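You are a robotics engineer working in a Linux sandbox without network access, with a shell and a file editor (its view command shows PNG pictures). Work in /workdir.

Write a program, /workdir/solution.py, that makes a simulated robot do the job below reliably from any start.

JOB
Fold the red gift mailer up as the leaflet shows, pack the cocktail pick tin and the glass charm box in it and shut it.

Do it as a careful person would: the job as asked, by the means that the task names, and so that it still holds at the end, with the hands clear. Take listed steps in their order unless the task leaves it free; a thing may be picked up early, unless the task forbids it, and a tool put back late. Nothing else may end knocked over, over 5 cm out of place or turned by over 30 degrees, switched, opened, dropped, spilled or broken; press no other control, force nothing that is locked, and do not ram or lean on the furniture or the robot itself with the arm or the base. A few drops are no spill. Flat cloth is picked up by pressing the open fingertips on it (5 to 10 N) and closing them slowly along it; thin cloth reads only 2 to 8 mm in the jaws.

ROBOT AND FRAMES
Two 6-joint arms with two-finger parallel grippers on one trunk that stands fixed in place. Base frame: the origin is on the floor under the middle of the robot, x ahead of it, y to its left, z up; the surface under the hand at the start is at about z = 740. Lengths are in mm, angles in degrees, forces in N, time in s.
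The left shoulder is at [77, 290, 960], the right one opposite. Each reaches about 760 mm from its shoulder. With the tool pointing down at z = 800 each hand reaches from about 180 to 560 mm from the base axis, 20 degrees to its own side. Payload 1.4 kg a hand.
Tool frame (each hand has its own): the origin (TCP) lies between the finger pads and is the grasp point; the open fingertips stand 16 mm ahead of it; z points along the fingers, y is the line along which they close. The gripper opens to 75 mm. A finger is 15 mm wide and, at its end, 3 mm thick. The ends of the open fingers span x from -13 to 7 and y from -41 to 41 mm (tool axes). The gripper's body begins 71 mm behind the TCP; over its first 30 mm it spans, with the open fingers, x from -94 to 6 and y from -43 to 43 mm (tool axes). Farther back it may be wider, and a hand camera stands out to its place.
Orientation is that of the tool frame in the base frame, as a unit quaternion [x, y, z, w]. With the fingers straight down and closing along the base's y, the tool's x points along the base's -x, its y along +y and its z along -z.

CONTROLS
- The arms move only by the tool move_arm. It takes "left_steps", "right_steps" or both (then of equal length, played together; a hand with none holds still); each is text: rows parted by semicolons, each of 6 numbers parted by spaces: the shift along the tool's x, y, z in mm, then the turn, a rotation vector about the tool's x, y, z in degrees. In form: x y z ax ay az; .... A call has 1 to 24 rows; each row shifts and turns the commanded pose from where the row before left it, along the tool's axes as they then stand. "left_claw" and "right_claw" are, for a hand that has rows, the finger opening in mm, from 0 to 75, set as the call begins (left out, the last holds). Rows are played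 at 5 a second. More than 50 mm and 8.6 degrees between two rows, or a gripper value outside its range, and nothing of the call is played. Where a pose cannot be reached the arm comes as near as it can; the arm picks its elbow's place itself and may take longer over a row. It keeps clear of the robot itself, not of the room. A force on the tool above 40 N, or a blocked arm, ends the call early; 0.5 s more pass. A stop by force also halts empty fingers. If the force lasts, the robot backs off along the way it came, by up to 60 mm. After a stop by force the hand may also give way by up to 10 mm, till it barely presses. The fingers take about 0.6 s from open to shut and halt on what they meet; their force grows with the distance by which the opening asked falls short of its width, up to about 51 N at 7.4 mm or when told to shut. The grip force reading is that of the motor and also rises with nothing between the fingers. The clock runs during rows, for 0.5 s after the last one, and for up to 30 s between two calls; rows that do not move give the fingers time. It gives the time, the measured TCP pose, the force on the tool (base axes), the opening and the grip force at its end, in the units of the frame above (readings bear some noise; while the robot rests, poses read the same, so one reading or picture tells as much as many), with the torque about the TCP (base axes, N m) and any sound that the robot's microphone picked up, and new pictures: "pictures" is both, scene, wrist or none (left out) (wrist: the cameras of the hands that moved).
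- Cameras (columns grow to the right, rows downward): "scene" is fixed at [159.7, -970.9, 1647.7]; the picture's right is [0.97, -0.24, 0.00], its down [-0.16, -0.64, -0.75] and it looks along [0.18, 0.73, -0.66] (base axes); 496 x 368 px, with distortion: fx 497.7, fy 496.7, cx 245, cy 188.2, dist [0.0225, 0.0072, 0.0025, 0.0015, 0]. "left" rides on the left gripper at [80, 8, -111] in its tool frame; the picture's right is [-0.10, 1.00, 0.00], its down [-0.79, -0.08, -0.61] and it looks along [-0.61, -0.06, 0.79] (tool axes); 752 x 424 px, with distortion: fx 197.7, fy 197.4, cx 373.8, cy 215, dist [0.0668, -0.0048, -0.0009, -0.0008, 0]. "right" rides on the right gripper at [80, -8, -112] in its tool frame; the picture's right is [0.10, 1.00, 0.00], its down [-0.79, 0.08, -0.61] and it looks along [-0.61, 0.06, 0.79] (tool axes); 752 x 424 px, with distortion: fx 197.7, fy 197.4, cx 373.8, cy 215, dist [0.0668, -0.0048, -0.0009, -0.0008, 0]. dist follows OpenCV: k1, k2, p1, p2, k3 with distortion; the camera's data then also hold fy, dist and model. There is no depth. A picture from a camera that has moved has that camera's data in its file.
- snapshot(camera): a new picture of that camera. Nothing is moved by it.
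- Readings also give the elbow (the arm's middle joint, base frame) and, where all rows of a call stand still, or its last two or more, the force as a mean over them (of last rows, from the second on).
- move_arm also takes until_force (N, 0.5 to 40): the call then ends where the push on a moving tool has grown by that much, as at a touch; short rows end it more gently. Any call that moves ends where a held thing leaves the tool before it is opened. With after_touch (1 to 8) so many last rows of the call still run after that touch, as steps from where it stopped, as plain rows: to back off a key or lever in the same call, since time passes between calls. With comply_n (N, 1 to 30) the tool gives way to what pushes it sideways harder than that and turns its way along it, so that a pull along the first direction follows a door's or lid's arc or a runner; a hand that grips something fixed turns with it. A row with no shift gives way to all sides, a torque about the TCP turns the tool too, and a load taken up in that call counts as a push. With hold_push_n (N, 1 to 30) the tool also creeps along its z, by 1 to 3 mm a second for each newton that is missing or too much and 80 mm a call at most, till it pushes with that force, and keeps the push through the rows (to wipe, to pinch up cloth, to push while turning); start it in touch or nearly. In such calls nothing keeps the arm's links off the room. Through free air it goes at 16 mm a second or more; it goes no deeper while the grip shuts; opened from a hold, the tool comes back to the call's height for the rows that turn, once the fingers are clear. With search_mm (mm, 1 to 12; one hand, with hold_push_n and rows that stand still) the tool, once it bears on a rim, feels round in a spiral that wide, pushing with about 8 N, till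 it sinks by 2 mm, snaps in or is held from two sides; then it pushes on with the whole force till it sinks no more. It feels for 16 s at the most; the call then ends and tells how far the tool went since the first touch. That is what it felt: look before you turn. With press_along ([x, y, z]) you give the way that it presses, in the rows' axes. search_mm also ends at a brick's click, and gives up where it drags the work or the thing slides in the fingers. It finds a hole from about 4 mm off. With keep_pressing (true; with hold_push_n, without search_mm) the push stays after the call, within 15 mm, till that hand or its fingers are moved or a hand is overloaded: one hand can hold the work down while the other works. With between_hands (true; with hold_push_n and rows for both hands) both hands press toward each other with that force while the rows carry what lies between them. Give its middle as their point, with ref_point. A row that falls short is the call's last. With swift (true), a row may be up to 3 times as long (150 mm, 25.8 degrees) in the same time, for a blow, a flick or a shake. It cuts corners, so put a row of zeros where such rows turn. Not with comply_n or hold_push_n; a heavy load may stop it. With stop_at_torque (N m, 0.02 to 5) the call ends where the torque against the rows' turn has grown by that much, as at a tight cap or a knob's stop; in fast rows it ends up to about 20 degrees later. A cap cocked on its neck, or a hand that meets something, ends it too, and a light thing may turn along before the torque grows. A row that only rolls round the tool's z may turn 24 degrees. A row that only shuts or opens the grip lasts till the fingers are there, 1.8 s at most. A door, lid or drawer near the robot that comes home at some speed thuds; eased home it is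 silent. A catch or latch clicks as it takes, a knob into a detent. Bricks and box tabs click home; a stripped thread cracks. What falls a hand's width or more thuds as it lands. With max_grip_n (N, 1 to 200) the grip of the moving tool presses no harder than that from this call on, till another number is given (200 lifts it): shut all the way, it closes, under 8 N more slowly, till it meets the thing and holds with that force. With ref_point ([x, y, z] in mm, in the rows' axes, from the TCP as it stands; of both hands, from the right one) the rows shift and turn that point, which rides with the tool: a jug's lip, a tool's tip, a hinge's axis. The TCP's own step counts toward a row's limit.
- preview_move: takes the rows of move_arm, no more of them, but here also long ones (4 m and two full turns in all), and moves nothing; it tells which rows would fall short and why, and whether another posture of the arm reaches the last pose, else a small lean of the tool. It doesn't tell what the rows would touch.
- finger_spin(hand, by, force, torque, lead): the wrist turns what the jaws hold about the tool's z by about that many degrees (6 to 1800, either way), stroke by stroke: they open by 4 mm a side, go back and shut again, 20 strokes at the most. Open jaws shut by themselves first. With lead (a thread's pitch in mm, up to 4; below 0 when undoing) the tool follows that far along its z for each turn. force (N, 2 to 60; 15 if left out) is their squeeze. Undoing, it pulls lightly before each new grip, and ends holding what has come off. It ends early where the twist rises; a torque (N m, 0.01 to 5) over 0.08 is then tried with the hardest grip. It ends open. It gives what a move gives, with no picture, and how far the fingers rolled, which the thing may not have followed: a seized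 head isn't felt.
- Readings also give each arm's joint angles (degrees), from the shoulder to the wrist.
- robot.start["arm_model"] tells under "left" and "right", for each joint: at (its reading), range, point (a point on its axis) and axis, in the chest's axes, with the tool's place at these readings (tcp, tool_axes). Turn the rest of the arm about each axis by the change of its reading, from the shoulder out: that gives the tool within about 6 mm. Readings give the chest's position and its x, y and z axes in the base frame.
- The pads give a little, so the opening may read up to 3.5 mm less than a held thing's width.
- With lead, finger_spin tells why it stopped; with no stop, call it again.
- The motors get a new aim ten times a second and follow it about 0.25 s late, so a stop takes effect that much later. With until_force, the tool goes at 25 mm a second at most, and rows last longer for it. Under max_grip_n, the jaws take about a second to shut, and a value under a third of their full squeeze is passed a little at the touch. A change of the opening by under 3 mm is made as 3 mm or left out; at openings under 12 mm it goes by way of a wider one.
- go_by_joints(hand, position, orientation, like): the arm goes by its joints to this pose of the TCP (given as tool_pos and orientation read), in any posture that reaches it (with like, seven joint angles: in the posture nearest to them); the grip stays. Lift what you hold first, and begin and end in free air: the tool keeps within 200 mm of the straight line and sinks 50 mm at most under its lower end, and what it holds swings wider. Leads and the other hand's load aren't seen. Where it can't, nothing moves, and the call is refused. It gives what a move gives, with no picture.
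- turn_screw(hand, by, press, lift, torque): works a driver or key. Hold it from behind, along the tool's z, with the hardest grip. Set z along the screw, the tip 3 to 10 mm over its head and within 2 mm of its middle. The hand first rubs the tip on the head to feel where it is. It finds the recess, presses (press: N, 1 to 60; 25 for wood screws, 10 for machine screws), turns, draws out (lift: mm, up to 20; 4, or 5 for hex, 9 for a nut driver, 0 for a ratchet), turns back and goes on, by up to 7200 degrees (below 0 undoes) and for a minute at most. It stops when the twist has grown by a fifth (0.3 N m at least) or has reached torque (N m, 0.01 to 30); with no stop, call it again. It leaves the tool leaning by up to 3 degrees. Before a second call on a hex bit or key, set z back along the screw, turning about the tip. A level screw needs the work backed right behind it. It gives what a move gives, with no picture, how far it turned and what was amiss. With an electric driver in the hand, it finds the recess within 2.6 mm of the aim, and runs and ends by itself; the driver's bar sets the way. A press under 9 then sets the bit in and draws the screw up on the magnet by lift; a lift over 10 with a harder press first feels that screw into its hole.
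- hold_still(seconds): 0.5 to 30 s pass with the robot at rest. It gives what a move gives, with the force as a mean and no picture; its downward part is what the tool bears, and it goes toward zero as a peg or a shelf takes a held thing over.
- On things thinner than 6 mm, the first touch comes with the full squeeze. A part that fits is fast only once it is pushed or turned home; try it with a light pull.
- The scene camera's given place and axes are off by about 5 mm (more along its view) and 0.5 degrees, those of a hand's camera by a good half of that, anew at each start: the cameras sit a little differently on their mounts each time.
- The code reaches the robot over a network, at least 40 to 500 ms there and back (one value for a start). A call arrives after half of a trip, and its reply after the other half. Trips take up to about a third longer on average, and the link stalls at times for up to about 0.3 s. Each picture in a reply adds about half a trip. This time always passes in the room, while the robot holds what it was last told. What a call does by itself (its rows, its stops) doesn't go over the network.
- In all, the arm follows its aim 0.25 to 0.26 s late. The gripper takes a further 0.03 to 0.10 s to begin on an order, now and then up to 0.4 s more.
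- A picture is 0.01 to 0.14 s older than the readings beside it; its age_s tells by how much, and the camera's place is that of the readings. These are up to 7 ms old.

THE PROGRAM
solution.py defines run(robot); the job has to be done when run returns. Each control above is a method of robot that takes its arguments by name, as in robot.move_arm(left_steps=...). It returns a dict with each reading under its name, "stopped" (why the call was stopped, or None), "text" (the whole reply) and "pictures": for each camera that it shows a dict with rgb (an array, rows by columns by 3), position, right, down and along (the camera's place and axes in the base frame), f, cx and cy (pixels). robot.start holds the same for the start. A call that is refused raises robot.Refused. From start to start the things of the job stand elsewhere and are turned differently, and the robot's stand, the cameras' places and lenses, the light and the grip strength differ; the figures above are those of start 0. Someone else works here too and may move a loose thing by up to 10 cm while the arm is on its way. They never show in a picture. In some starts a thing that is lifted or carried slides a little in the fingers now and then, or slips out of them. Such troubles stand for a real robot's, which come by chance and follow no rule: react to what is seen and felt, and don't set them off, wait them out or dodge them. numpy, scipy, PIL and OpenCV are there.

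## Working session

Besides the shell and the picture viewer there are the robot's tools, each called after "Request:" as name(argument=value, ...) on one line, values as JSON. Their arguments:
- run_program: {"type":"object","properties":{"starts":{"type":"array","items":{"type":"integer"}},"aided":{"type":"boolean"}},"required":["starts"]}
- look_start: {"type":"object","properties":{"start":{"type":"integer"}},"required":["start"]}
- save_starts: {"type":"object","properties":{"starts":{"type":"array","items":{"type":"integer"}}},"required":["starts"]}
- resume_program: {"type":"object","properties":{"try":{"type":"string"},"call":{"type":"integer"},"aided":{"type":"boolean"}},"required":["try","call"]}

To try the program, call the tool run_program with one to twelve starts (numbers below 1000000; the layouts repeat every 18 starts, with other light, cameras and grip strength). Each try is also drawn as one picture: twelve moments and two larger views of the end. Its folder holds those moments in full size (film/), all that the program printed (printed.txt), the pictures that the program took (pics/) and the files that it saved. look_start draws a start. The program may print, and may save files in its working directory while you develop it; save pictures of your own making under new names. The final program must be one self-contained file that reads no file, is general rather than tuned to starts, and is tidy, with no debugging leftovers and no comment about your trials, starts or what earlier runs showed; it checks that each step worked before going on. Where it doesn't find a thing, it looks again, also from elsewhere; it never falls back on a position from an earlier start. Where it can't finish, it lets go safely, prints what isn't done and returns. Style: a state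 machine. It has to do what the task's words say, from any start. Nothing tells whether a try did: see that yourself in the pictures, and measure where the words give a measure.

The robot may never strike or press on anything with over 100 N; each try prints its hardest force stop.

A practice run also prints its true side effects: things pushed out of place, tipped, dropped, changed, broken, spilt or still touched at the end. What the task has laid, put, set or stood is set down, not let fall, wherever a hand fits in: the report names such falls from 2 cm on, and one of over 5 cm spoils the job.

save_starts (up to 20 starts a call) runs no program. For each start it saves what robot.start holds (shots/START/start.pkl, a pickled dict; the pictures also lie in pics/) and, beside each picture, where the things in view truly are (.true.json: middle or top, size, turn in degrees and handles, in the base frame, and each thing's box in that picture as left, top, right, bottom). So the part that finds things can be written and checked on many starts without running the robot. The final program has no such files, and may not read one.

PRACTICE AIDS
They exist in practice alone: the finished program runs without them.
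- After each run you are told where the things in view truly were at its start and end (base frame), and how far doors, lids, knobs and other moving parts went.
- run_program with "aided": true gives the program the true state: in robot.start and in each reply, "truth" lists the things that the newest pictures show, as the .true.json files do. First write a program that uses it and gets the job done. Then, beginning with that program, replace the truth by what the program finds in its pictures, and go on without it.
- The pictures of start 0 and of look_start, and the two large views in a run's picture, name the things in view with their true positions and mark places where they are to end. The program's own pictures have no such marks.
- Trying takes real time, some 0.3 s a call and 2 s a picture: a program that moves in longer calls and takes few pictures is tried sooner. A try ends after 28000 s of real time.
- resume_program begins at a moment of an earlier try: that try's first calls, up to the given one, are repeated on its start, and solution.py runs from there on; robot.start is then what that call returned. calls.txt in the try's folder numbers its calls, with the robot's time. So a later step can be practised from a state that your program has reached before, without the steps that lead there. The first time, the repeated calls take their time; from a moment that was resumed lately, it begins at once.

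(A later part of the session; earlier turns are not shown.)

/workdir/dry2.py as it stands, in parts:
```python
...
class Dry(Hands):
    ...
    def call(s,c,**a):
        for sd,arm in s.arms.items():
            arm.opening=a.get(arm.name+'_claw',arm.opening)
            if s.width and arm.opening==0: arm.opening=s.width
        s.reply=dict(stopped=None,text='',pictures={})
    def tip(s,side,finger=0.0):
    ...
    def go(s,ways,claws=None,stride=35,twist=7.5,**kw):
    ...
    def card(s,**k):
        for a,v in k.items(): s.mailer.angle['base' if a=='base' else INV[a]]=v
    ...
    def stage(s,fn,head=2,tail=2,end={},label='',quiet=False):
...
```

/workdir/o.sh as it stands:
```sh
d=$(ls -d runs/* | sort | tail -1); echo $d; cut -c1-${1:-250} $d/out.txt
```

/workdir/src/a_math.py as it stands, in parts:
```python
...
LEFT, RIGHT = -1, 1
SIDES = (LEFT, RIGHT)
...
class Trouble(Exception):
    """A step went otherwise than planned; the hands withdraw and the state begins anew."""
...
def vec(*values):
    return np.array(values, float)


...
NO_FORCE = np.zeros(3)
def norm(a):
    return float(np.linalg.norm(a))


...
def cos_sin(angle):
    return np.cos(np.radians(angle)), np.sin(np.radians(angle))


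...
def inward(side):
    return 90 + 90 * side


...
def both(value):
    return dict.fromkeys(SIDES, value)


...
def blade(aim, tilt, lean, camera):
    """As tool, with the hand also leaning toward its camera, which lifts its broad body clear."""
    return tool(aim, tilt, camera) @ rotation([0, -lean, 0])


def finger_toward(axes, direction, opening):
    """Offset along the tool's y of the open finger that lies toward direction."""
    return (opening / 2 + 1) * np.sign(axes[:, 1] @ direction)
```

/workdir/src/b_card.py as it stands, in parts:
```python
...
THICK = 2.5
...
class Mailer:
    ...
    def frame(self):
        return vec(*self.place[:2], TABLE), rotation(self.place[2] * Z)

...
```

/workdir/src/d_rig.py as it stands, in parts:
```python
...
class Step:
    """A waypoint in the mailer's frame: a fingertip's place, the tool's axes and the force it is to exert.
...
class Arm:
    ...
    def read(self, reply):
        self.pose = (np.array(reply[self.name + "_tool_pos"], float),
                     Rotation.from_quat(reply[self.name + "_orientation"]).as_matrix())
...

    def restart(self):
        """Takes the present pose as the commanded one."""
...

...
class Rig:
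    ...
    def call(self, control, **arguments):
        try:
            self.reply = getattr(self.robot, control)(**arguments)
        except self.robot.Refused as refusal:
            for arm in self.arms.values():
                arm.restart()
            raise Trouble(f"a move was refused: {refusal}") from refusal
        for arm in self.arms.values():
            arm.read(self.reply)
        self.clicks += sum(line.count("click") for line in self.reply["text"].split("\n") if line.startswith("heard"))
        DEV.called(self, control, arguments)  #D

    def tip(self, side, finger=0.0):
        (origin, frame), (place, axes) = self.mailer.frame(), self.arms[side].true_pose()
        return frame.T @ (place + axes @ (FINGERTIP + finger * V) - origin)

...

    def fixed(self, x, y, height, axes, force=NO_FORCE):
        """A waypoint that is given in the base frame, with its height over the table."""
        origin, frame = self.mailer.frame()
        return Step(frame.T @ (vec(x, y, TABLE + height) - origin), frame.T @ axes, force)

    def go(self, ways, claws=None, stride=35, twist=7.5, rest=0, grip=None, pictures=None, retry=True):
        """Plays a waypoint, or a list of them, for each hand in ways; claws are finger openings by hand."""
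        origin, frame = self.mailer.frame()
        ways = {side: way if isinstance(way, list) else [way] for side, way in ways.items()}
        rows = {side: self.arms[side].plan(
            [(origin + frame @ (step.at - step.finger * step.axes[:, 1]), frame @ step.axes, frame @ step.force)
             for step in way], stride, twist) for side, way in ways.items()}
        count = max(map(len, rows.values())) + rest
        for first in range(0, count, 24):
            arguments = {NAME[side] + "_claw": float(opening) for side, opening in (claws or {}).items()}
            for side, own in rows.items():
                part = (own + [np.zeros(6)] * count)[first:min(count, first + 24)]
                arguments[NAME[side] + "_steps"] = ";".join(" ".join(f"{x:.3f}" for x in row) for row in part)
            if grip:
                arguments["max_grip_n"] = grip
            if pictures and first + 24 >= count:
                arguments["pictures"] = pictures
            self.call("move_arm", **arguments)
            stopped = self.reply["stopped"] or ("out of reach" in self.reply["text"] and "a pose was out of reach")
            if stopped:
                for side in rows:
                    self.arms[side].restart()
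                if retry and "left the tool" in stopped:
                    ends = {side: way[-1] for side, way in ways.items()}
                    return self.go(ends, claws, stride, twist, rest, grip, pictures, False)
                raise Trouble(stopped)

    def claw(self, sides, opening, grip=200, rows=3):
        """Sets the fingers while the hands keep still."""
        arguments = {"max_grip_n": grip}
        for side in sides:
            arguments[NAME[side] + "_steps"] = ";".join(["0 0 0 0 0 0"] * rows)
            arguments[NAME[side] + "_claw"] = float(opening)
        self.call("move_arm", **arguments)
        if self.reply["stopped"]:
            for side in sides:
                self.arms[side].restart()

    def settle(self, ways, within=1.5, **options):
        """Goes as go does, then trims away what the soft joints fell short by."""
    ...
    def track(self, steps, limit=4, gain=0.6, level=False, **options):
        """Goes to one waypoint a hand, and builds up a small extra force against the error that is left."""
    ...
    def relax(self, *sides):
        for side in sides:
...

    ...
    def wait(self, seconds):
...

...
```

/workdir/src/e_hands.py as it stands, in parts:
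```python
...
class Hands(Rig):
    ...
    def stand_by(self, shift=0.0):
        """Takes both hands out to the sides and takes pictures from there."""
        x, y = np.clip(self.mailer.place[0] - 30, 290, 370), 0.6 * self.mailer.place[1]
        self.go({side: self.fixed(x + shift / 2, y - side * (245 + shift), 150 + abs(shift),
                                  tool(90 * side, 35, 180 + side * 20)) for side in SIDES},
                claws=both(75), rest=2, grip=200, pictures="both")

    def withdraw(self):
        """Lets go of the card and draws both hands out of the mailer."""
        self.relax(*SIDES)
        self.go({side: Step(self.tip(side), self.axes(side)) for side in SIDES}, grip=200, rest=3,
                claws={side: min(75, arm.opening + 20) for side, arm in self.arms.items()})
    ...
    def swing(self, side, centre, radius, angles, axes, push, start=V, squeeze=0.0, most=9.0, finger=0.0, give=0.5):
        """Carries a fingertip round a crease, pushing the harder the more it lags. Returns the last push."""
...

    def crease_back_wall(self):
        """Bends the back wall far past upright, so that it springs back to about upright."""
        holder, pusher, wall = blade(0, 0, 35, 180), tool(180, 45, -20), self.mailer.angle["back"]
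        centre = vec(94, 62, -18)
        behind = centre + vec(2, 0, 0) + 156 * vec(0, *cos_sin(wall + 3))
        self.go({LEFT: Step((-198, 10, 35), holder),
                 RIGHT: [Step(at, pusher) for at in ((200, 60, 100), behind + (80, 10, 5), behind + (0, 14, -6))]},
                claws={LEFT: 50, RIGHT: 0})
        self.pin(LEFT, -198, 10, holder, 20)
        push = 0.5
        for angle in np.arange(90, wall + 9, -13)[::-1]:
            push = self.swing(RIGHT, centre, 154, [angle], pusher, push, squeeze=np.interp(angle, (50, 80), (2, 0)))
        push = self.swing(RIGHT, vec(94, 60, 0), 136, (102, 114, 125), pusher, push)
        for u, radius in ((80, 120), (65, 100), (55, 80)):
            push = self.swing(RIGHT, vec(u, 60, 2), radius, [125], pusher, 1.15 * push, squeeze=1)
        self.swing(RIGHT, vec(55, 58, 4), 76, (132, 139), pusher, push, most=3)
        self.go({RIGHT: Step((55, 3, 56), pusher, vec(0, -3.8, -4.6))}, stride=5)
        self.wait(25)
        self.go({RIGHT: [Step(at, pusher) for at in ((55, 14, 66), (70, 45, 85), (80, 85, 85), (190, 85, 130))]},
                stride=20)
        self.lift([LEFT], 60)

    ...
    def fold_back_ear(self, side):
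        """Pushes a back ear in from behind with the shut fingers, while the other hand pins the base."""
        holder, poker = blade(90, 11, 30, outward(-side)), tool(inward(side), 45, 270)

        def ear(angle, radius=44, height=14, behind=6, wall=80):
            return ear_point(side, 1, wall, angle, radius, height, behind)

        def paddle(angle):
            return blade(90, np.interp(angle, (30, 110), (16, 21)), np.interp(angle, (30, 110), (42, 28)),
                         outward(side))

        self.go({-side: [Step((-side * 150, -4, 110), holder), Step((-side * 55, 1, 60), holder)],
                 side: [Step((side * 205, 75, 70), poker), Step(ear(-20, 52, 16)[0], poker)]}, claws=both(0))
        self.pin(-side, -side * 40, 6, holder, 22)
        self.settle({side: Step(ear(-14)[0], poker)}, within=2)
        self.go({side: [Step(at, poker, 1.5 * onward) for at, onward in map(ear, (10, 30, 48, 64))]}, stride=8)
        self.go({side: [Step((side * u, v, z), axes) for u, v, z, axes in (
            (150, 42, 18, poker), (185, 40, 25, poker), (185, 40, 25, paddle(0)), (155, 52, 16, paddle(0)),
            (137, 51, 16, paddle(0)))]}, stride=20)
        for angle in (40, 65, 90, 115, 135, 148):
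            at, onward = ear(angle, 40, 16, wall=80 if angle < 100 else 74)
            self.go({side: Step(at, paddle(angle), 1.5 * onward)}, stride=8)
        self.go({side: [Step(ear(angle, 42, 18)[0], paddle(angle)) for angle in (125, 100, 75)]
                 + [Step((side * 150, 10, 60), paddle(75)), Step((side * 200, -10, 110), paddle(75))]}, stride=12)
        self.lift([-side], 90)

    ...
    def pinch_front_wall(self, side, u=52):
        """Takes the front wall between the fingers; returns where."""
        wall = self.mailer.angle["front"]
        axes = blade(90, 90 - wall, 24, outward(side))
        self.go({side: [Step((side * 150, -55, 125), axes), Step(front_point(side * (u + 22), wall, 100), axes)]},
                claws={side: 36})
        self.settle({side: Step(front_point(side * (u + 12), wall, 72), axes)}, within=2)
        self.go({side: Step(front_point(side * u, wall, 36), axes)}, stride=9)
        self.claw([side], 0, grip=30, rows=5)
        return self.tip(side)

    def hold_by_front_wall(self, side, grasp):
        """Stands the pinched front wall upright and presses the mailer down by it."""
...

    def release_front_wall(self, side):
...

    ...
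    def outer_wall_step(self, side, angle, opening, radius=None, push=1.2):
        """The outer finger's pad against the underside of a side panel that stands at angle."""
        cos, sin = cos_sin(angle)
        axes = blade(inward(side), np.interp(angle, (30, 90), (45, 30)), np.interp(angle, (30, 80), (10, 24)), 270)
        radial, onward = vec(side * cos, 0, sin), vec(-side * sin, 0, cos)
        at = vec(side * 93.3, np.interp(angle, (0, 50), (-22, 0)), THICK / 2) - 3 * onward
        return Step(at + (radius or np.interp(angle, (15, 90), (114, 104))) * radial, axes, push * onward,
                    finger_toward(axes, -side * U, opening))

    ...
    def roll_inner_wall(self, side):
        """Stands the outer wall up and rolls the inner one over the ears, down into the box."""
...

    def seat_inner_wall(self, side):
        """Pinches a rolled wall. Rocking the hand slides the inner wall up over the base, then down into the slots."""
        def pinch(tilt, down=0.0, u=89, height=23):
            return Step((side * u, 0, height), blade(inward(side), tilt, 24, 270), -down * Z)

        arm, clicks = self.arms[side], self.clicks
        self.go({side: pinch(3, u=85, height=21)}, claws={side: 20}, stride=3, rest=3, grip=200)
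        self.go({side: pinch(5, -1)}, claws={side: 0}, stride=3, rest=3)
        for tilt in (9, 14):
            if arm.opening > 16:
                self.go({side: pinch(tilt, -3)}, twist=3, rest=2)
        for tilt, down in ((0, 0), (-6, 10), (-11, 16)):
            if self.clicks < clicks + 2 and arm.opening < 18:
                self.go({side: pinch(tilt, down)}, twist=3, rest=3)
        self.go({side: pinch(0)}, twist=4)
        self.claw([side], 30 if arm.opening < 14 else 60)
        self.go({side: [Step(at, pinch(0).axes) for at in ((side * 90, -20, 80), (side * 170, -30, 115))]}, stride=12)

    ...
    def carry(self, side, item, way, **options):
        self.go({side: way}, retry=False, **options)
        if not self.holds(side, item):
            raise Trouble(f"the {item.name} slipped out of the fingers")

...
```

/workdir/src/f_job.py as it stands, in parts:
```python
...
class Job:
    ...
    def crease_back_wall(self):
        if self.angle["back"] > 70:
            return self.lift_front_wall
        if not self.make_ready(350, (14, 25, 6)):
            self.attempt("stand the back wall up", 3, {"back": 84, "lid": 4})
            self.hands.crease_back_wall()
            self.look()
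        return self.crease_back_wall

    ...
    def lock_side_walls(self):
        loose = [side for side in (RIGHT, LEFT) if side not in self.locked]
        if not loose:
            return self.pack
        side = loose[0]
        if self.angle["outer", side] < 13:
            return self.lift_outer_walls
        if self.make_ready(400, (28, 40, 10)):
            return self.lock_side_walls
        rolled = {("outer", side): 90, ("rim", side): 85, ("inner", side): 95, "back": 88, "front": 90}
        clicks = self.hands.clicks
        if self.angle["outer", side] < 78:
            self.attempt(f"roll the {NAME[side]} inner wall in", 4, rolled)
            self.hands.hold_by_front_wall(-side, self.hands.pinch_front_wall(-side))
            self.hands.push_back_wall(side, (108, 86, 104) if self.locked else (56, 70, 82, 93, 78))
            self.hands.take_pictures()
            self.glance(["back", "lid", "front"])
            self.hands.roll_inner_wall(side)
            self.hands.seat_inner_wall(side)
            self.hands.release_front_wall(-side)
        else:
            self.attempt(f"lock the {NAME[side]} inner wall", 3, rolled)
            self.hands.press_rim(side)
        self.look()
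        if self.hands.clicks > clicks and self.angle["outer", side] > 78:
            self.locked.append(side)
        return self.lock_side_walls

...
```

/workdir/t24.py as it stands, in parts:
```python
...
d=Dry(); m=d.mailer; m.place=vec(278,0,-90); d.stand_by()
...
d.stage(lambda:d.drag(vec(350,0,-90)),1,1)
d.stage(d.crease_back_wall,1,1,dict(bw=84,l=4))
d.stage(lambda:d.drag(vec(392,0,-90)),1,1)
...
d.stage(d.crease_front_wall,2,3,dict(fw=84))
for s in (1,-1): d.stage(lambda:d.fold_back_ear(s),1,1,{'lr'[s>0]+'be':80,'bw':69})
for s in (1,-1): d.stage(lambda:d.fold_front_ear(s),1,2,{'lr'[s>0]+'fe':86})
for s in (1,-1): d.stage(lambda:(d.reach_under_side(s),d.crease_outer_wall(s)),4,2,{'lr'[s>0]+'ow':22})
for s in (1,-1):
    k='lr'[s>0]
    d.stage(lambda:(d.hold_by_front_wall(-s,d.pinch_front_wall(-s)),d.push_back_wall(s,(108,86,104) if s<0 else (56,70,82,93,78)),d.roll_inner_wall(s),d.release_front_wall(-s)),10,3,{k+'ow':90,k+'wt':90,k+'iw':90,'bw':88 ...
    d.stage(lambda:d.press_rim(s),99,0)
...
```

```bash
cd /workdir; sh o.sh 150 | grep -v -E 'pinch_front|hold_by|release_front' | head -90
```

```text
runs/082_start13
resumed {'file': '/workdir/runs/079_start13/st_290.pkl', 'state': None} 586.6 586.6
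=== 290 lock_side_walls t=587 real=0 [397.3  -1.6 -89.4] fw=85 bw=69 lfe=86 lbe=79 low=22 llw=5 rfe=86 rbe=79 row=21
297 push_back_wall:1062 R(103 135 116)e(1 -1 4)o0 rbe=79 M(5 9 y-2)
298 push_back_wall:1064 R(105 91 137)e(3 2 4)o0 bw=82 M(5 9 y-2)
299 push_back_wall:1065 R(226 1 133)e(1 1 3)o0 M(5 9 y-2)
300 take_pictures:675 L(-52 -56 36)e(1 0 0)o3 R(226 0 133)e(1 0 3)o0 M(5 9 y-2)
  LOOK True err [-8.5  4.8  1.9] llw=0/5 
301 roll_inner_wall:1100 R(253 -17 38)e(2 -1 4)o0 row=19 M(5 8 y-2)
302 roll_inner_wall:1102 R(204 -17 25)e(2 0 3)o0 M(5 8 y-2)
303 roll_inner_wall:1105 R(193 -8 59)e(0 1 5)o0 row=33 M(5 7 y-2)
304 roll_inner_wall:1105 R(173 -2 80)e(-1 -2 4)o20 row=47 rwt=6 riw=5 M(5 8 y-2)
305 roll_inner_wall:1105 R(151 0 91)e(-1 0 4)o44 bw=79 rbe=83 row=66 M(5 8 y-2)
306 roll_inner_wall:1105 R(125 0 93)e(-1 0 5)o66 rfe=89 rbe=88 row=85 M(5 8 y-2)
307 roll_inner_wall:1112 R(109 0 89)e(-1 0 3)o66 row=90 rwt=11 riw=9 M(5 8 y-2)
308 roll_inner_wall:1112 R(96 1 84)e(-2 1 2)o66 rwt=25 riw=13 M(5 8 y-2)
309 roll_inner_wall:1112 R(87 1 75)e(-1 1 1)o66 rbe=92 rwt=42 M(5 8 y-2)
310 roll_inner_wall:1112 R(81 0 63)e(3 0 0)o69 rwt=62 riw=16 M(5 8 y-2)
311 roll_inner_wall:1112 R(74 2 50)e(2 2 0)o66 rbe=96 rwt=70 riw=31 M(5 8 y-2)
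312 roll_inner_wall:1112 R(66 3 42)e(-3 3 3)o58 rwt=73 riw=37 M(5 8 y-2)
313 roll_inner_wall:1112 R(68 3 33)e(-2 3 2)o49 riw=56 M(5 8 y-2)
314 roll_inner_wall:1112 R(73 3 26)e(-3 3 3)o39 rbe=93 rwt=69 riw=74 M(5 8 y-2)
315 roll_inner_wall:1112 R(77 4 22)e(-5 4 2)o30 riw=88 M(5 8 y-2)
316 seat_inner_wall:1123 R(84 5 22)e(-1 5 1)o18 rbe=89 rwt=66 riw=102 M(5 8 y-2) >> ['stopped in row 3 (right hand): the held thing left the tool; the
317 seat_inner_wall:1123 R(85 4 22)e(0 4 1)o18 M(5 8 y-2)
318 seat_inner_wall:1124 R(93 2 22)e(4 2 -1)o9 riw=112 M(9 6 y-2)
319 seat_inner_wall:1130 R(92 2 24)e(3 2 1)o8 bw=82 M(10 6 y-2 t1)
320 seat_inner_wall:1130 R(86 3 22)e(-3 3 -1)o9 rwt=69 M(5 7 y-2)
321 seat_inner_wall:1130 R(84 5 22)e(-5 5 -1)o10 rwt=72 riw=108 M(2 8 y-2)
322 seat_inner_wall:1131 R(88 3 23)e(-1 3 0)o8 rwt=65 riw=115 M(4 6 y-2 t1)
323 claw:631<seat_inner_wall:1132 R(88 3 23)e(-1 3 0)o30 rwt=61 riw=104 M(4 6 y-2)
324 seat_inner_wall:1133 R(173 -27 118)e(3 3 3)o30 row=52 rwt=39 riw=66 M(6 5 y-2)
328 stand_by:775 L(-227 -3 171)e(19 23 21)o75 R(249 -31 152)e(5 3 2)o75 M(49 36 y-2)
  LOOK True err [-3.9  7.6  1.9] llw=0/5 rwt=90/39 riw=96/66 
=== 328 lock_side_walls t=655 real=123 [430.1 -42.4 -89.1] fw=71 bw=76 lfe=86 lbe=79 low=20 llw=5 rfe=86 rbe=79 row=50 rwt=39 riw=66
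334 slide:824<tow:860 R(30 -67 37)e(0 -2 0)o3 M(10 10 y-2)
335 slide:824<tow:860 R(29 -67 37)e(0 -1 0)o3 bw=75 M(9 11 y-1)
336 slide:824<tow:860 R(29 -66 37)e(-1 0 0)o3 M(8 13 y-2)
340 stand_by:775 L(-227 -6 171)e(18 24 21)o75 R(247 -28 150)e(2 2 0)o75 M(6 13 y-1)
  LOOK True err [-6.8  7.6  1.1] llw=0/5 
=== 340 lock_side_walls t=677 real=149 [406.2   1.6 -89.9] fw=71 bw=74 lfe=86 lbe=79 low=19 llw=5 rfe=86 rbe=79 row=50 rwt=39 riw=66
348 push_back_wall:1062 R(101 136 117)e(-1 0 4)o0 M(8 7 y-1)
349 push_back_wall:1064 R(105 91 134)e(3 3 1)o0 bw=80 M(2 -9 y-9)
350 push_back_wall:1065 R(228 2 129)e(3 2 -1)o0 M(2 -9 y-9)
351 take_pictures:675 L(-40 -70 76)e(-14 -13 -6)o0 R(228 2 129)e(3 2 -1)o0 M(2 -9 y-9)
  LOOK True err [-6.3  5.8  1.8] llw=0/5 
352 roll_inner_wall:1100 R(218 -4 103)e(0 1 1)o0 M(5 7 y-2)
353 roll_inner_wall:1102 R(179 -6 69)e(0 -2 0)o0 M(5 7 y-2)
354 roll_inner_wall:1105 R(147 1 94)e(-5 1 6)o44 M(5 7 y-2)
355 roll_inner_wall:1105 R(119 4 97)e(-6 4 8)o66 M(5 7 y-2)
356 roll_inner_wall:1112 R(104 -1 90)e(-6 -1 3)o66 M(5 7 y-2)
357 roll_inner_wall:1112 R(97 -1 80)e(-1 -1 -1)o66 M(5 7 y-2)
358 roll_inner_wall:1112 R(91 1 73)e(4 1 -2)o66 row=46 M(-2 9 y-2)
359 roll_inner_wall:1112 R(86 -2 59)e(7 -2 -4)o66 row=31 rwt=43 riw=70 M(-20 10 y-4)
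360 roll_inner_wall:1112 R(79 -4 48)e(7 -4 -2)o66 row=22 M(-33 15 y-6)
361 roll_inner_wall:1112 R(69 -1 40)e(0 -1 0)o58 low=19 row=31 rwt=38 riw=66 M(-47 18 y-5)
362 roll_inner_wall:1112 R(68 1 32)e(-3 1 1)o49 bw=76 row=28 rwt=35 riw=62 M(-55 -3 y6)
363 roll_inner_wall:1112 R(71 2 25)e(-4 2 2)o39 rwt=32 riw=58 M(-60 8 y2)
364 roll_inner_wall:1112 R(73 2 25)e(-8 2 5)o30 M(-61 10 y2) >> ['right hand out of reach, approached as far as the arm can: row 2 (row 2: the arm wou
365 withdraw:782 L(-27 -54 80)e(3 4 4)o20 R(73 3 23)e(0 0 -1)o50 row=30 M(-61 11 y3) >> ['left hand out of reach, approached as far as the arm can: ro
366 withdraw:782 L(-35 -57 76)e(-8 -3 -3)o40 R(73 3 21)e(1 0 -2)o70 rfe=90 row=36 M(-61 11 y3)
367 withdraw:790 L(-206 -76 107)e(-6 -17 -13)o40 R(200 -14 118)e(0 0 -2)o70 rfe=86 M(-60 10 y2)
368 stand_by:775 L(-238 -72 141)e(-1 -11 -9)o75 R(249 3 149)e(0 2 -1)o75 M(-60 10 y2)
  LOOK True err [-8.4  7.6  2.4] llw=0/5 rwt=-2/32 riw=90/57 
=== 368 lock_side_walls t=729 real=185 [399.6  71.6 -92.6] fw=71 bw=76 lfe=85 lbe=79 low=19 llw=5 rfe=86 rbe=79 row=38 rwt=32 riw=57
374 slide:824<tow:860 L(-30 -67 33)e(0 0 0)o2 M(4 11 y-1)
375 slide:824<tow:860 L(-31 -66 33)e(-1 1 0)o2 M(5 12 y-1)
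376 slide:824<tow:860 L(-30 -66 34)e(0 0 0)o2 M(6 11 y-2)
380 stand_by:775 L(-247 -31 151)e(-2 -1 1)o75 R(246 -29 150)e(1 1 0)o75 M(6 10 y-1)
  LOOK True err [-6.4  5.8  1.4] llw=0/5 
=== 380 lock_side_walls t=752 real=207 [403.6  -0.2 -89.6] fw=72 bw=75 lfe=85 lbe=79 low=19 llw=5 rfe=86 rbe=79 row=38 rwt=32 riw=57
388 push_back_wall:1062 R(99 132 111)e(-3 -4 -2)o0 M(5 13 y-1)
389 push_back_wall:1064 R(102 89 131)e(0 1 -2)o0 bw=83 M(5 13 y-1)
390 push_back_wall:1065 R(225 -1 129)e(0 -1 -1)o0 M(5 13 y-1)
391 take_pictures:675 L(-48 -52 37)e(2 4 0)o3 R(225 0 129)e(0 0 -1)o0 M(5 13 y-1)
  LOOK True err [-7.9  5.   2. ] low=22/18 llw=0/5 
392 roll_inner_wall:1100 R(233 -9 78)e(0 0 -1)o0 M(5 8 y-2)
393 roll_inner_wall:1102 R(191 -10 54)e(0 -1 -1)o0 M(5 8 y-2)
394 roll_inner_wall:1105 R(170 -1 79)e(-4 -1 3)o20 M(5 8 y-2)
395 roll_inner_wall:1105 R(146 0 89)e(-5 0 1)o44 M(5 8 y-2)
396 roll_inner_wall:1105 R(121 -2 87)e(-5 -2 -1)o66 M(5 8 y-2)
397 roll_inner_wall:1112 R(103 -3 85)e(-7 -3 -2)o66 M(5 8 y-2)
398 roll_inner_wall:1112 R(99 0 79)e(1 0 -2)o66 M(5 8 y-2)
399 roll_inner_wall:1112 R(91 0 71)e(4 0 -3)o66 rwt=42 riw=72 M(5 8 y-2)
400 roll_inner_wall:1112 R(91 0 64)e(13 0 0)o69 rbe=75 row=34 rwt=47 riw=75 M(5 8 y-2)
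401 roll_inner_wall:1112 R(88 -1 43)e(16 -1 -7)o66 rfe=91 rbe=90 row=18 rwt=59 riw=92 M(5 8 y-2)
402 roll_inner_wall:1112 R(67 -3 40)e(-2 -3 1)o58 rfe=98 rbe=97 row=22 riw=100 M(5 8 y-2)
403 roll_inner_wall:1112 R(66 -2 32)e(-5 -2 2)o49 riw=105 M(5 8 y-2)
404 roll_inner_wall:1112 R(70 0 26)e(-6 0 3)o39 riw=109 M(5 8 y-2)
405 roll_inner_wall:1112 R(74 2 23)e(-7 2 3)o30 rfe=91 rbe=91 row=18 M(5 8 y-2)
```

```bash
cd /workdir && grep -E '^(316|32[5-8]) ' runs/082_start13/out.txt | cut -c1-500; grep -h -o "stopped[^']*" runs/*/out.txt | sed 's/row [0-9]*/row N/; s/[0-9.]* N/X N/' | sort | uniq -c | sort -rn | head
```

```text
316 seat_inner_wall:1123 R(84 5 22)e(-1 5 1)o18 rbe=89 rwt=66 riw=102 M(5 8 y-2) >> ['stopped in row 3 (right hand): the held thing left the tool; the commanded pose is now the measured one']
325 release_front_wall:1051 L(-21 -27 74)e(28 28 35)o3 fw=67 bw=77 rfe=87 rbe=79 M(45 37 y-3 t18)
326 claw:631<release_front_wall:1052 L(-18 -24 77)e(31 30 38)o24 fw=71 M(49 38 y-2 t10)
327 release_front_wall:1053 L(-127 -31 157)e(23 24 32)o24 M(49 36 y-2)
328 stand_by:775 L(-227 -3 171)e(19 23 21)o75 R(249 -31 152)e(5 3 2)o75 M(49 36 y-2)
      6 stopped in rowX N (right hand): the held thing left the tool; the commanded pose is now the measured one
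      2 stopped in rowX N (right hand): the arm was blocked (forearm on something outside); the commanded pose is now the measured one
      2 stopped in rowX N (left hand): the arm was blocked (hand on something outside); the commanded pose is now the measured one
      1 stopped stopped in rowX N (right hand): the held thing left the tool; the commanded pose is now the measured one
```

```bash
cd /workdir && python3 - <<'E'
p='src/d_rig.py'; s=open(p).read()
old=s[s.index("            if stopped:\n                for side in rows:"):s.index("    def claw(")]
s=s.replace(old,'''            if stopped:
                ends = {side: self.aimed(side) for side in SIDES}
                self.restart(SIDES if self.reply["stopped"] else rows)
                if retries and "left the tool" in stopped:
                    return self.go(ends, claws, stride, twist, rest, grip, pictures, retries - 1)
                raise Trouble(stopped)

''')
s=s.replace("pictures=None, retry=True):","pictures=None, retries=2):")
s=s.replace('''        if self.reply["stopped"]:
            for side in sides:
                self.arms[side].restart()
''','''        if self.reply["stopped"]:
            ends = {side: self.aimed(side) for side in SIDES}
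            self.restart(SIDES)
            self.go(ends, dict.fromkeys(sides, opening), rest=rows)
''')
s=s.replace('''            for arm in self.arms.values():
                arm.restart()
            raise Trouble(f"a move was refused''','''            self.restart(SIDES)
            raise Trouble(f"a move was refused''')
s=s.replace('''    def tip(self, side, finger=0.0):''','''    def restart(self, sides):
        for side in sides:
            self.arms[side].restart()

    def tip(self, side, finger=0.0):''')
s=s.replace('''    def fixed(self''','''    def aimed(self, side):
        """The waypoint that a hand was last sent to."""
        (origin, frame), (tip, axes, force) = self.mailer.frame(), self.arms[side].aim
        return Step(frame.T @ (tip - origin), frame.T @ axes, frame.T @ force)

    def fixed(self''')
open(p,'w').write(s)

p='src/e_hands.py'; s=open(p).read()
s=s.replace("retry=False","retries=0")
# stand_by resync
s=s.replace('''                claws=both(75), rest=2, grip=200, pictures="both")
''','''                claws=both(75), rest=2, grip=200, pictures="both")
        for side in SIDES:
            if norm(self.tip(side) - self.aimed(side).at) > 12:
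                self.arms[side].trim = np.zeros(6)
                self.restart([side])
''')
# deeper crease
s=s.replace('''        self.swing(RIGHT, vec(55, 58, 4), 76, (132, 139), pusher, push, most=3)
        self.go({RIGHT: Step((55, 3, 56), pusher, vec(0, -3.8, -4.6))}, stride=5)
        self.wait(25)
        self.go({RIGHT: [Step(at, pusher) for at in ((55, 14, 66), (70, 45, 85), (80, 85, 85), (190, 85, 130))]},
                stride=20)''','''        self.swing(RIGHT, vec(55, 58, 4), 76, (132, 139, depth), pusher, push, most=3)
        cos, sin = cos_sin(depth - 2)
        self.go({RIGHT: Step(vec(55, 58, 4) + 76 * vec(0, cos, sin), pusher, 6 * vec(0, -sin, cos))}, stride=5)
        self.wait(25)
        self.go({RIGHT: [Step(at, pusher) for at in ((55, 14, 66), (70, 45, 85), (80, 85, 85), (190, 85, 130))]},
                stride=20)''')
s=s.replace('''    def crease_back_wall(self):
        """Bends the back wall far past upright, so that it springs back to about upright."""''','''    def crease_back_wall(self, depth):
        """Bends the back wall far past upright, to depth, so that it springs back to about upright."""''')
s=s.replace('''            self.go({side: Step(at, paddle(angle), 1.5 * onward)}, stride=8)
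''','''            self.go({side: Step(at, paddle(angle), 1.5 * onward)}, stride=8)
        self.wait(6)
''')
s=s.replace('''        self.claw([side], 0, grip=30, rows=5)
        return self.tip(side)''','''        self.claw([side], 0, grip=30, rows=5)
        if not 1 < self.arms[side].opening < 8:
            raise Trouble("the fingers missed the front wall")
        return self.tip(side)''')
s=s.replace('''        self.go({side: pinch(0)}, twist=4)
        self.claw([side], 30 if arm.opening < 14 else 60)
''','''        self.go({side: Step(self.tip(side), self.axes(side))})
        self.claw([side], 34 if arm.opening < 14 else 60)
''')
s=s.replace('''    def seat_inner_wall(self''','''    def roll_curled_wall(self, side):
        """Rolls a side wall that has sprung open again: one finger stands it up, the other presses its curl down."""
        def outer_finger(at, tilt, opening, force=NO_FORCE):
            axes = blade(inward(side), tilt, 24, 270)
            return Step(at, axes, force, finger_toward(axes, side * U, opening))

        def behind(angle, out=0.0, push=0.0):
            cos, sin = cos_sin(angle)
            onward = vec(-side * sin, 0, cos)
            return outer_finger(vec(side * (93.3 + out), 0, THICK / 2) + 50 * vec(side * cos, 0, sin) - 2 * onward,
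                                np.interp(angle, (20, 50, 70, 90), (52, 50, 36, 24)), 70, push * onward)

        under = max(16, self.mailer.angle["outer", side] - 12)
        self.go({side: [Step((side * 255, -15, 120), behind(under).axes), behind(under, 70)]}, claws={side: 70})
        self.go({side: [behind(under)] + [behind(angle, 0, 1.5) for angle in range(30, 91, 15) if angle > under]},
                stride=8)
        for height, tilt, opening in ((46, 16, 54), (36, 10, 47), (27, 5, 39), (22, 0, 30)):
            self.track({side: outer_finger((side * 97, 0, height), tilt, opening, -Z)},
                       claws={side: opening}, stride=5, rest=1)
        self.relax(side)

    def seat_inner_wall(self''')
s=s.replace('''"""The outer finger's pad against the underside of a side panel that stands at angle."""''','''"""The back of the inner finger against the underside of a side panel that stands at angle."""''')
open(p,'w').write(s)

p='src/f_job.py'; s=open(p).read()
s=s.replace('''        if self.angle["back"] > 70:
            return self.lift_front_wall''','''        tries = self.tries["stand the back wall up"]
        if self.angle["back"] > (86, 86, 83, 75)[tries]:
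            return self.lift_front_wall''')
s=s.replace('''{"back": 84, "lid": 4})
            self.hands.crease_back_wall()''','''{"back": 89, "lid": 4})
            self.hands.crease_back_wall(147 + 3 * tries)''')
s=s.replace('''            self.hands.roll_inner_wall(side)
''','''            if self.angle["rim", side] + self.angle["inner", side] > 50:
                self.hands.roll_curled_wall(side)
            else:
                self.hands.roll_inner_wall(side)
''')
s=s.replace("(56, 70, 82, 93, 78)","(56, 70, 82, 93, 78)")
open(p,'w').write(s)
E
python3 - <<'E'
s=open('/workdir/t24.py').read()
s=s.replace("d.stage(d.crease_back_wall,1,1,dict(bw=84,l=4))","d.stage(lambda:d.crease_back_wall(150),1,1,dict(bw=90,l=4))")
s=s.replace("d.roll_inner_wall(s),","d.roll_inner_wall(s),d.seat_inner_wall(s),")
s=s.replace("for s in (1,-1):\n    k='lr'[s>0]\n","for s in (1,-1):\n    k='lr'[s>0]\n    for ow in (50,20):\n        d.card(**{k+'ow':ow,k+'wt':38,k+'iw':66}); d.stage(lambda:(d.hold_by_front_wall(-s,d.pinch_front_wall(-s)),d.roll_curled_wall(s),d.seat_inner_wall(s),d.release_front_wall(-s)),6,0,label='curl')\n    d.card(**{k+'ow':22,k+'wt':0,k+'iw':0})\n")
open('/workdir/t24.py','w').write(s)
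s=open('/workdir/dry2.py').read()
s=s.replace("            if s.width and arm.opening==0: arm.opening=s.width\n","            if arm.opening==0: arm.opening=s.width or 2\n")
open('/workdir/dry2.py','w').write(s)
E
python3 t24.py 2>&1 | cut -c1-200 | head -60
```

```text
## tour:133
## flick_up_lid:145
  5/26 flick_up_lid:150 l:table=3@3/3
  6/26 flick_up_lid:152 l:table=3@0/14
  7/26 flick_up_lid:154 l:table=3@0/1
  8/26 flick_up_lid:162 l:table=3@0/11
  24/26 lift:285<flick_up_lid:172 rF:base=0@0/12
## drag:112
## crease_back_wall:180
  19/20 lift:285<crease_back_wall:196 lF:liw=0@0/10
## drag:112
## rock_back:202
## crease_front_wall:233
## fold_back_ear:259
## fold_back_ear:259
## fold_front_ear:285
  10/11 lift:285<fold_front_ear:296 lF:low=2@0/11 lF:lwt=-1@0/11 lF:liw=-1@0/11
## fold_front_ear:285
  10/11 lift:285<fold_front_ear:296 rF:row=2@0/11 rF:rwt=-1@0/11 rF:riw=-1@0/11
## pinch_front_wall:302<reach_under_side:346
  12/14 release_front_wall:319<crease_outer_wall:362 lF:fw=-3@0/7
## pinch_front_wall:302<reach_under_side:346
  12/14 release_front_wall:319<crease_outer_wall:362 rF:fw=-3@0/7
## curl
  3/20 hold_by_front_wall:314 lF:fw=-3@1/2
  4/20 hold_by_front_wall:315 lF:fw=-3@0/6
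  15/20 seat_inner_wall:419 apart=7@3/3
  16/20 seat_inner_wall:420 apart=2@4/7
  17/20 seat_inner_wall:422 apart=5@0/13
## curl
  3/20 hold_by_front_wall:314 lF:fw=-3@1/2
  4/20 hold_by_front_wall:315 lF:fw=-3@0/6
  15/20 seat_inner_wall:419 apart=7@3/3
  16/20 seat_inner_wall:420 apart=2@4/7
  17/20 seat_inner_wall:422 apart=5@0/13
## pinch_front_wall:302
  3/32 hold_by_front_wall:314 lF:fw=-3@1/2
  4/32 hold_by_front_wall:315 lF:fw=-3@0/6
  6/32 push_back_wall:332 rF:rlw=-3@5/14
  9/32 roll_inner_wall:370 rF:riw=-1@5/5
  27/32 seat_inner_wall:419 apart=7@3/3
  28/32 seat_inner_wall:420 apart=2@4/7
  29/32 seat_inner_wall:422 rF:l=-0@0/13 rF:rlw=-1@0/13 rB:l=6@0/13 rB:rlw=6@0/13 rW:tf=-2@0/13 apart=5@0/13
  30/32 release_front_wall:319 lF:fw=-0@0/7
## press_rim:427
## curl
  3/20 hold_by_front_wall:314 rF:fw=-0@0/2
  4/20 hold_by_front_wall:315 rF:fw=-0@0/6
  15/20 seat_inner_wall:419 apart=8@3/3
  16/20 seat_inner_wall:420 apart=2@4/7
  17/20 seat_inner_wall:422 apart=5@0/13
## curl
  3/20 hold_by_front_wall:314 rF:fw=-0@0/2
  4/20 hold_by_front_wall:315 rF:fw=-0@0/6
  15/20 seat_inner_wall:419 apart=8@3/3
  16/20 seat_inner_wall:420 apart=2@4/7
  17/20 seat_inner_wall:422 apart=5@0/13
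## pinch_front_wall:302
  3/32 hold_by_front_wall:314 rF:fw=-0@0/2
  4/32 hold_by_front_wall:315 rF:fw=-0@0/6
```

```bash
cd /workdir; ls; wc -l src/*; cat build.py
```

```text
avg.npy
build.py
cam.py
col0.py
col1.py
col2.py
colS.pkl
colx.npy
crop.py
dry.py
dry2.py
e1.py
e10.py
e11.py
e12.py
e13.py
e14.py
e15.py
e16.py
e17.py
e18.py
e19.py
e2.py
e20.py
e21.py
e22.py
e23.py
e24.py
e25.py
e26.py
e27.py
e28.py
e29.py
e3.py
e30.py
e31.py
e32.py
e33.py
e34.py
e35.py
e36.py
e37.py
e38.py
e39.py
e4.py
e40.py
e41.py
e42.py
e5.py
e6.py
e7.py
e8.py
e9.py
fit0.py
fit1.py
fits.pkl
geo0.py
kin.py
lastpics.py
lay.pkl
leaf.pkl
lg.py
lib0.py
lib1.py
model.py
mont.py
o.sh
oo.sh
out.txt
pics
plan.py
r.sh
runs
s.sh
shots
solution.py
src
st.py
st_077.py
st_last.py
start0
t1.py
t10.py
t11.py
t12.py
t13.py
t14.py
t15.py
t16.py
t17.py
t18.py
t19.py
t2.py
t20.py
t21.py
t22.py
t23.py
t24.py
t25.py
t26.py
t27.py
t3.py
t4.py
t5.py
t6.py
t7.py
t8.py
t9.py
v
x1.py
x2.py
   91 src/a_math.py
  108 src/b_card.py
  190 src/c_vision.py
  357 src/d_rig.py
  610 src/e_hands.py
  304 src/f_job.py
   89 src/z_dev.py
 1749 total
"""build.py [final | key=value ...]"""
import sys,glob
final='final' in sys.argv; out=''
for f in sorted(glob.glob('/workdir/src/[a-f]_*.py')): out+=open(f).read().rstrip('\n')+'\n\n\n'
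if final: out='\n'.join(l for l in out.split('\n') if not l.endswith('#D')).rstrip('\n')+'\n'
else:
    out+=open('/workdir/src/z_dev.py').read(); a=dict(x.split('=',1) for x in sys.argv[1:])
    if 'from' in a:
        r,n=a.pop('from').split(':'); out+=f"DEV.RESUME=dict(file={(glob.glob(f'/workdir/runs/{r}/st_{n}.pkl')+glob.glob(f'/workdir/runs/{r}/look_{n}.pkl'))[0]!r},state={a.pop('state',None)!r})\n"
    if 'stop' in a: out+=f"DEV.STOP={a.pop('stop')!r}\n"
    if 'extra' in a: out+=open(a.pop('extra')).read()
    for k,v in a.items(): out+=f'DEV.{k.upper()}={v}\n'
open('/workdir/solution.py','w').write(out); compile(out,'solution','exec'); print(out.count('\n'),'lines')
```

```bash
cd /workdir; cat src/a_math.py src/b_card.py
```

```text
"""Folds the red gift mailer, packs the tin and the charm box in it and shuts it.

The job is a state machine (class Job). Each state looks at the mailer, tests
whether its step is done, and either does the step or hands over to the next.
Lengths are in mm, angles in degrees, forces in N. Moves are laid out in the
mailer's frame: u to the right, v toward the lid, z up from the table.
"""
import collections
import itertools

import cv2
import numpy as np
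from scipy.ndimage import map_coordinates
from scipy.spatial.transform import Rotation

TABLE = 740.0
LEFT, RIGHT = -1, 1
SIDES = (LEFT, RIGHT)
NAME = {LEFT: "left", RIGHT: "right"}


class Trouble(Exception):
    """A step went otherwise than planned; the hands withdraw and the state begins anew."""


class Failure(Exception):
    """The job cannot be finished."""


# ---------------------------------------------------------------- geometry

def vec(*values):
    return np.array(values, float)


U, V, Z = np.eye(3)
NO_FORCE = np.zeros(3)


def norm(a):
    return float(np.linalg.norm(a))


def unit(a):
    return np.asarray(a, float) / norm(a)


def cos_sin(angle):
    return np.cos(np.radians(angle)), np.sin(np.radians(angle))


def heading(angle):
    return vec(*cos_sin(angle), 0)


def inward(side):
    return 90 + 90 * side


def outward(side):
    return 90 - 90 * side


def both(value):
    return dict.fromkeys(SIDES, value)


def rotation(vector):
    return cv2.Rodrigues(np.radians(np.asarray(vector, float)))[0]


def rotvec(matrix):
    return np.degrees(cv2.Rodrigues(matrix)[0].ravel())


def tool(aim, tilt, camera):
    """Fingers down, tilted toward the heading aim; the hand camera lies toward the heading camera."""
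    x = heading(camera)
    return rotation(tilt * heading(aim - 90)) @ np.column_stack([x, np.cross(-Z, x), -Z])


def blade(aim, tilt, lean, camera):
    """As tool, with the hand also leaning toward its camera, which lifts its broad body clear."""
    return tool(aim, tilt, camera) @ rotation([0, -lean, 0])


def finger_toward(axes, direction, opening):
    """Offset along the tool's y of the open finger that lies toward direction."""
    return (opening / 2 + 1) * np.sign(axes[:, 1] @ direction)


# -------------------------------------------------------------- the mailer

THICK = 2.5


def blank_panels():
    """Each panel of the flat blank: its parent, a point on its crease, the crease's axis, its outline."""
    def mirrored(half):
        return half + [(-u, v) for u, v in half[::-1] if u]

    panels = {
        "base": (None, (0, 56.5), (-1, 0), mirrored([(93.3, -56.5), (93.3, 56.5)])),
        "front": ("base", (0, -56.5), (-1, 0), mirrored(
            [(0, -109.5), (5, -110.8), (8.7, -114.5), (10, -119.5), (90, -119.5), (90, -56.5)])),
        "back": ("base", (0, 56.5), (1, 0), mirrored([(90, 56.5), (90, 119.5)])),
        "lid": ("back", (0, 119.5), (1, 0), mirrored([(82.3, 119.5), (82.3, 229)])),
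        "flap": ("lid", (0, 229), (1, 0), mirrored([(77, 229), (77, 262), (74, 273), (66, 280), (55, 283)])),
    }
    ear = [(90, 59), (141, 59), (141, 101), (116, 115), (90, 117)]
    for side in SIDES:
        for name, parent, crease, outline in (
            ("front ear", "front", 90, [(u, -v) for u, v in ear[::-1]]),
            ("back ear", "back", 90, ear),
            ("outer", "base", 93.3, [(93.3, -56.5), (156.3, -56.5), (156.3, 56.5), (93.3, 56.5)]),
            ("rim", ("outer", side), 156.3, [(156.3, -53), (163.1, -53), (163.1, 53), (156.3, 53)]),
            ("inner", ("rim", side), 163.1, [(163.1, -52.5), (223, -50), (223, 50), (163.1, 52.5)]),
            ("wing", "lid", 82.3,
             [(82.3, 119.5), (100, 125.5), (118, 141), (134.5, 166), (134.5, 201), (82.3, 219)]),
        ):
            panels[name, side] = (parent, (side * crease, 0), (0, -side),
                                  [(side * u, v) for u, v in outline][::side])
    return panels


def outline_samples(corners, step=5):
    """Points along an anticlockwise outline and their outward normals; zero normals mark the corners."""
    corners = np.array(corners, float)
    points, normals = [], []
    for a, b in zip(corners, np.roll(corners, -1, 0)):
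        length, along = norm(b - a), unit(b - a)
        points.append(a)
        normals.append((0, 0))
        if length > 8:
            for t in np.linspace(3.5, length - 3.5, int(length / step)):
                points.append(a + t * along)
                normals.append((along[1], -along[0]))
    return np.pad(points, ((0, 0), (0, 1))), np.pad(np.array(normals, float), ((0, 0), (0, 1)))


PANELS = blank_panels()
SAMPLES = {name: outline_samples(panel[3]) for name, panel in PANELS.items()}


def hangs_on(name, crease):
    return name is not None and (name == crease or hangs_on(PANELS[name][0], crease))


CARRIED = {crease: np.concatenate([np.full(len(SAMPLES[name][0]), hangs_on(name, crease)) for name in PANELS])
           for crease in PANELS}


class Mailer:
    """What is believed of the mailer: its place (x, y, turn) and the angle of each crease."""

    def __init__(self):
        self.place = vec(380, 0, -90)
        self.angle = dict.fromkeys(PANELS, 0.0)

    def frame(self):
        return vec(*self.place[:2], TABLE), rotation(self.place[2] * Z)

    def panels(self):
        """Axes and origin of each panel's middle plane in the base frame."""
        origin, axes = self.frame()
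        placed = {None: (axes, origin + THICK / 2 * Z)}
        for name, (parent, point, axis, _) in PANELS.items():
            axes, origin = placed[parent]
            fold, point = rotation(vec(*axis, 0) * self.angle[name]), vec(*point, 0)
            placed[name] = axes @ fold, origin + axes @ (point - fold @ point)
        del placed[None]
        return placed

    def outlines(self, eye):
        """The outline of the face that each panel turns to the eye."""
        return [(SAMPLES[name][0] + THICK / 2 * np.sign((eye - origin) @ axes[:, 2]) * Z) @ axes.T + origin
                for name, (axes, origin) in self.panels().items()]

    def point(self, name, u, v):
        """Where a point of the flat blank now lies, in the mailer's frame."""
        (origin, frame), (axes, offset) = self.frame(), self.panels()[name]
        return frame.T @ (axes @ vec(u, v, 0) + offset - origin)


class Item:
    """A small box of one colour that is to be packed."""

    def __init__(self, name, colour, size):
        self.name, self.colour, self.size = name, colour, vec(*size)
        self.place = vec(400, 0, 0)
        self.floor, self.seen = 0.0, False

    def top(self):
        corners = np.array([(-1, -1, 2), (1, -1, 2), (1, 1, 2), (-1, 1, 2)]) * self.size / 2
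        return corners @ rotation(self.place[2] * Z).T + vec(*self.place[:2], TABLE + self.floor)

    def outlines(self, eye):
        return [self.top()]
```

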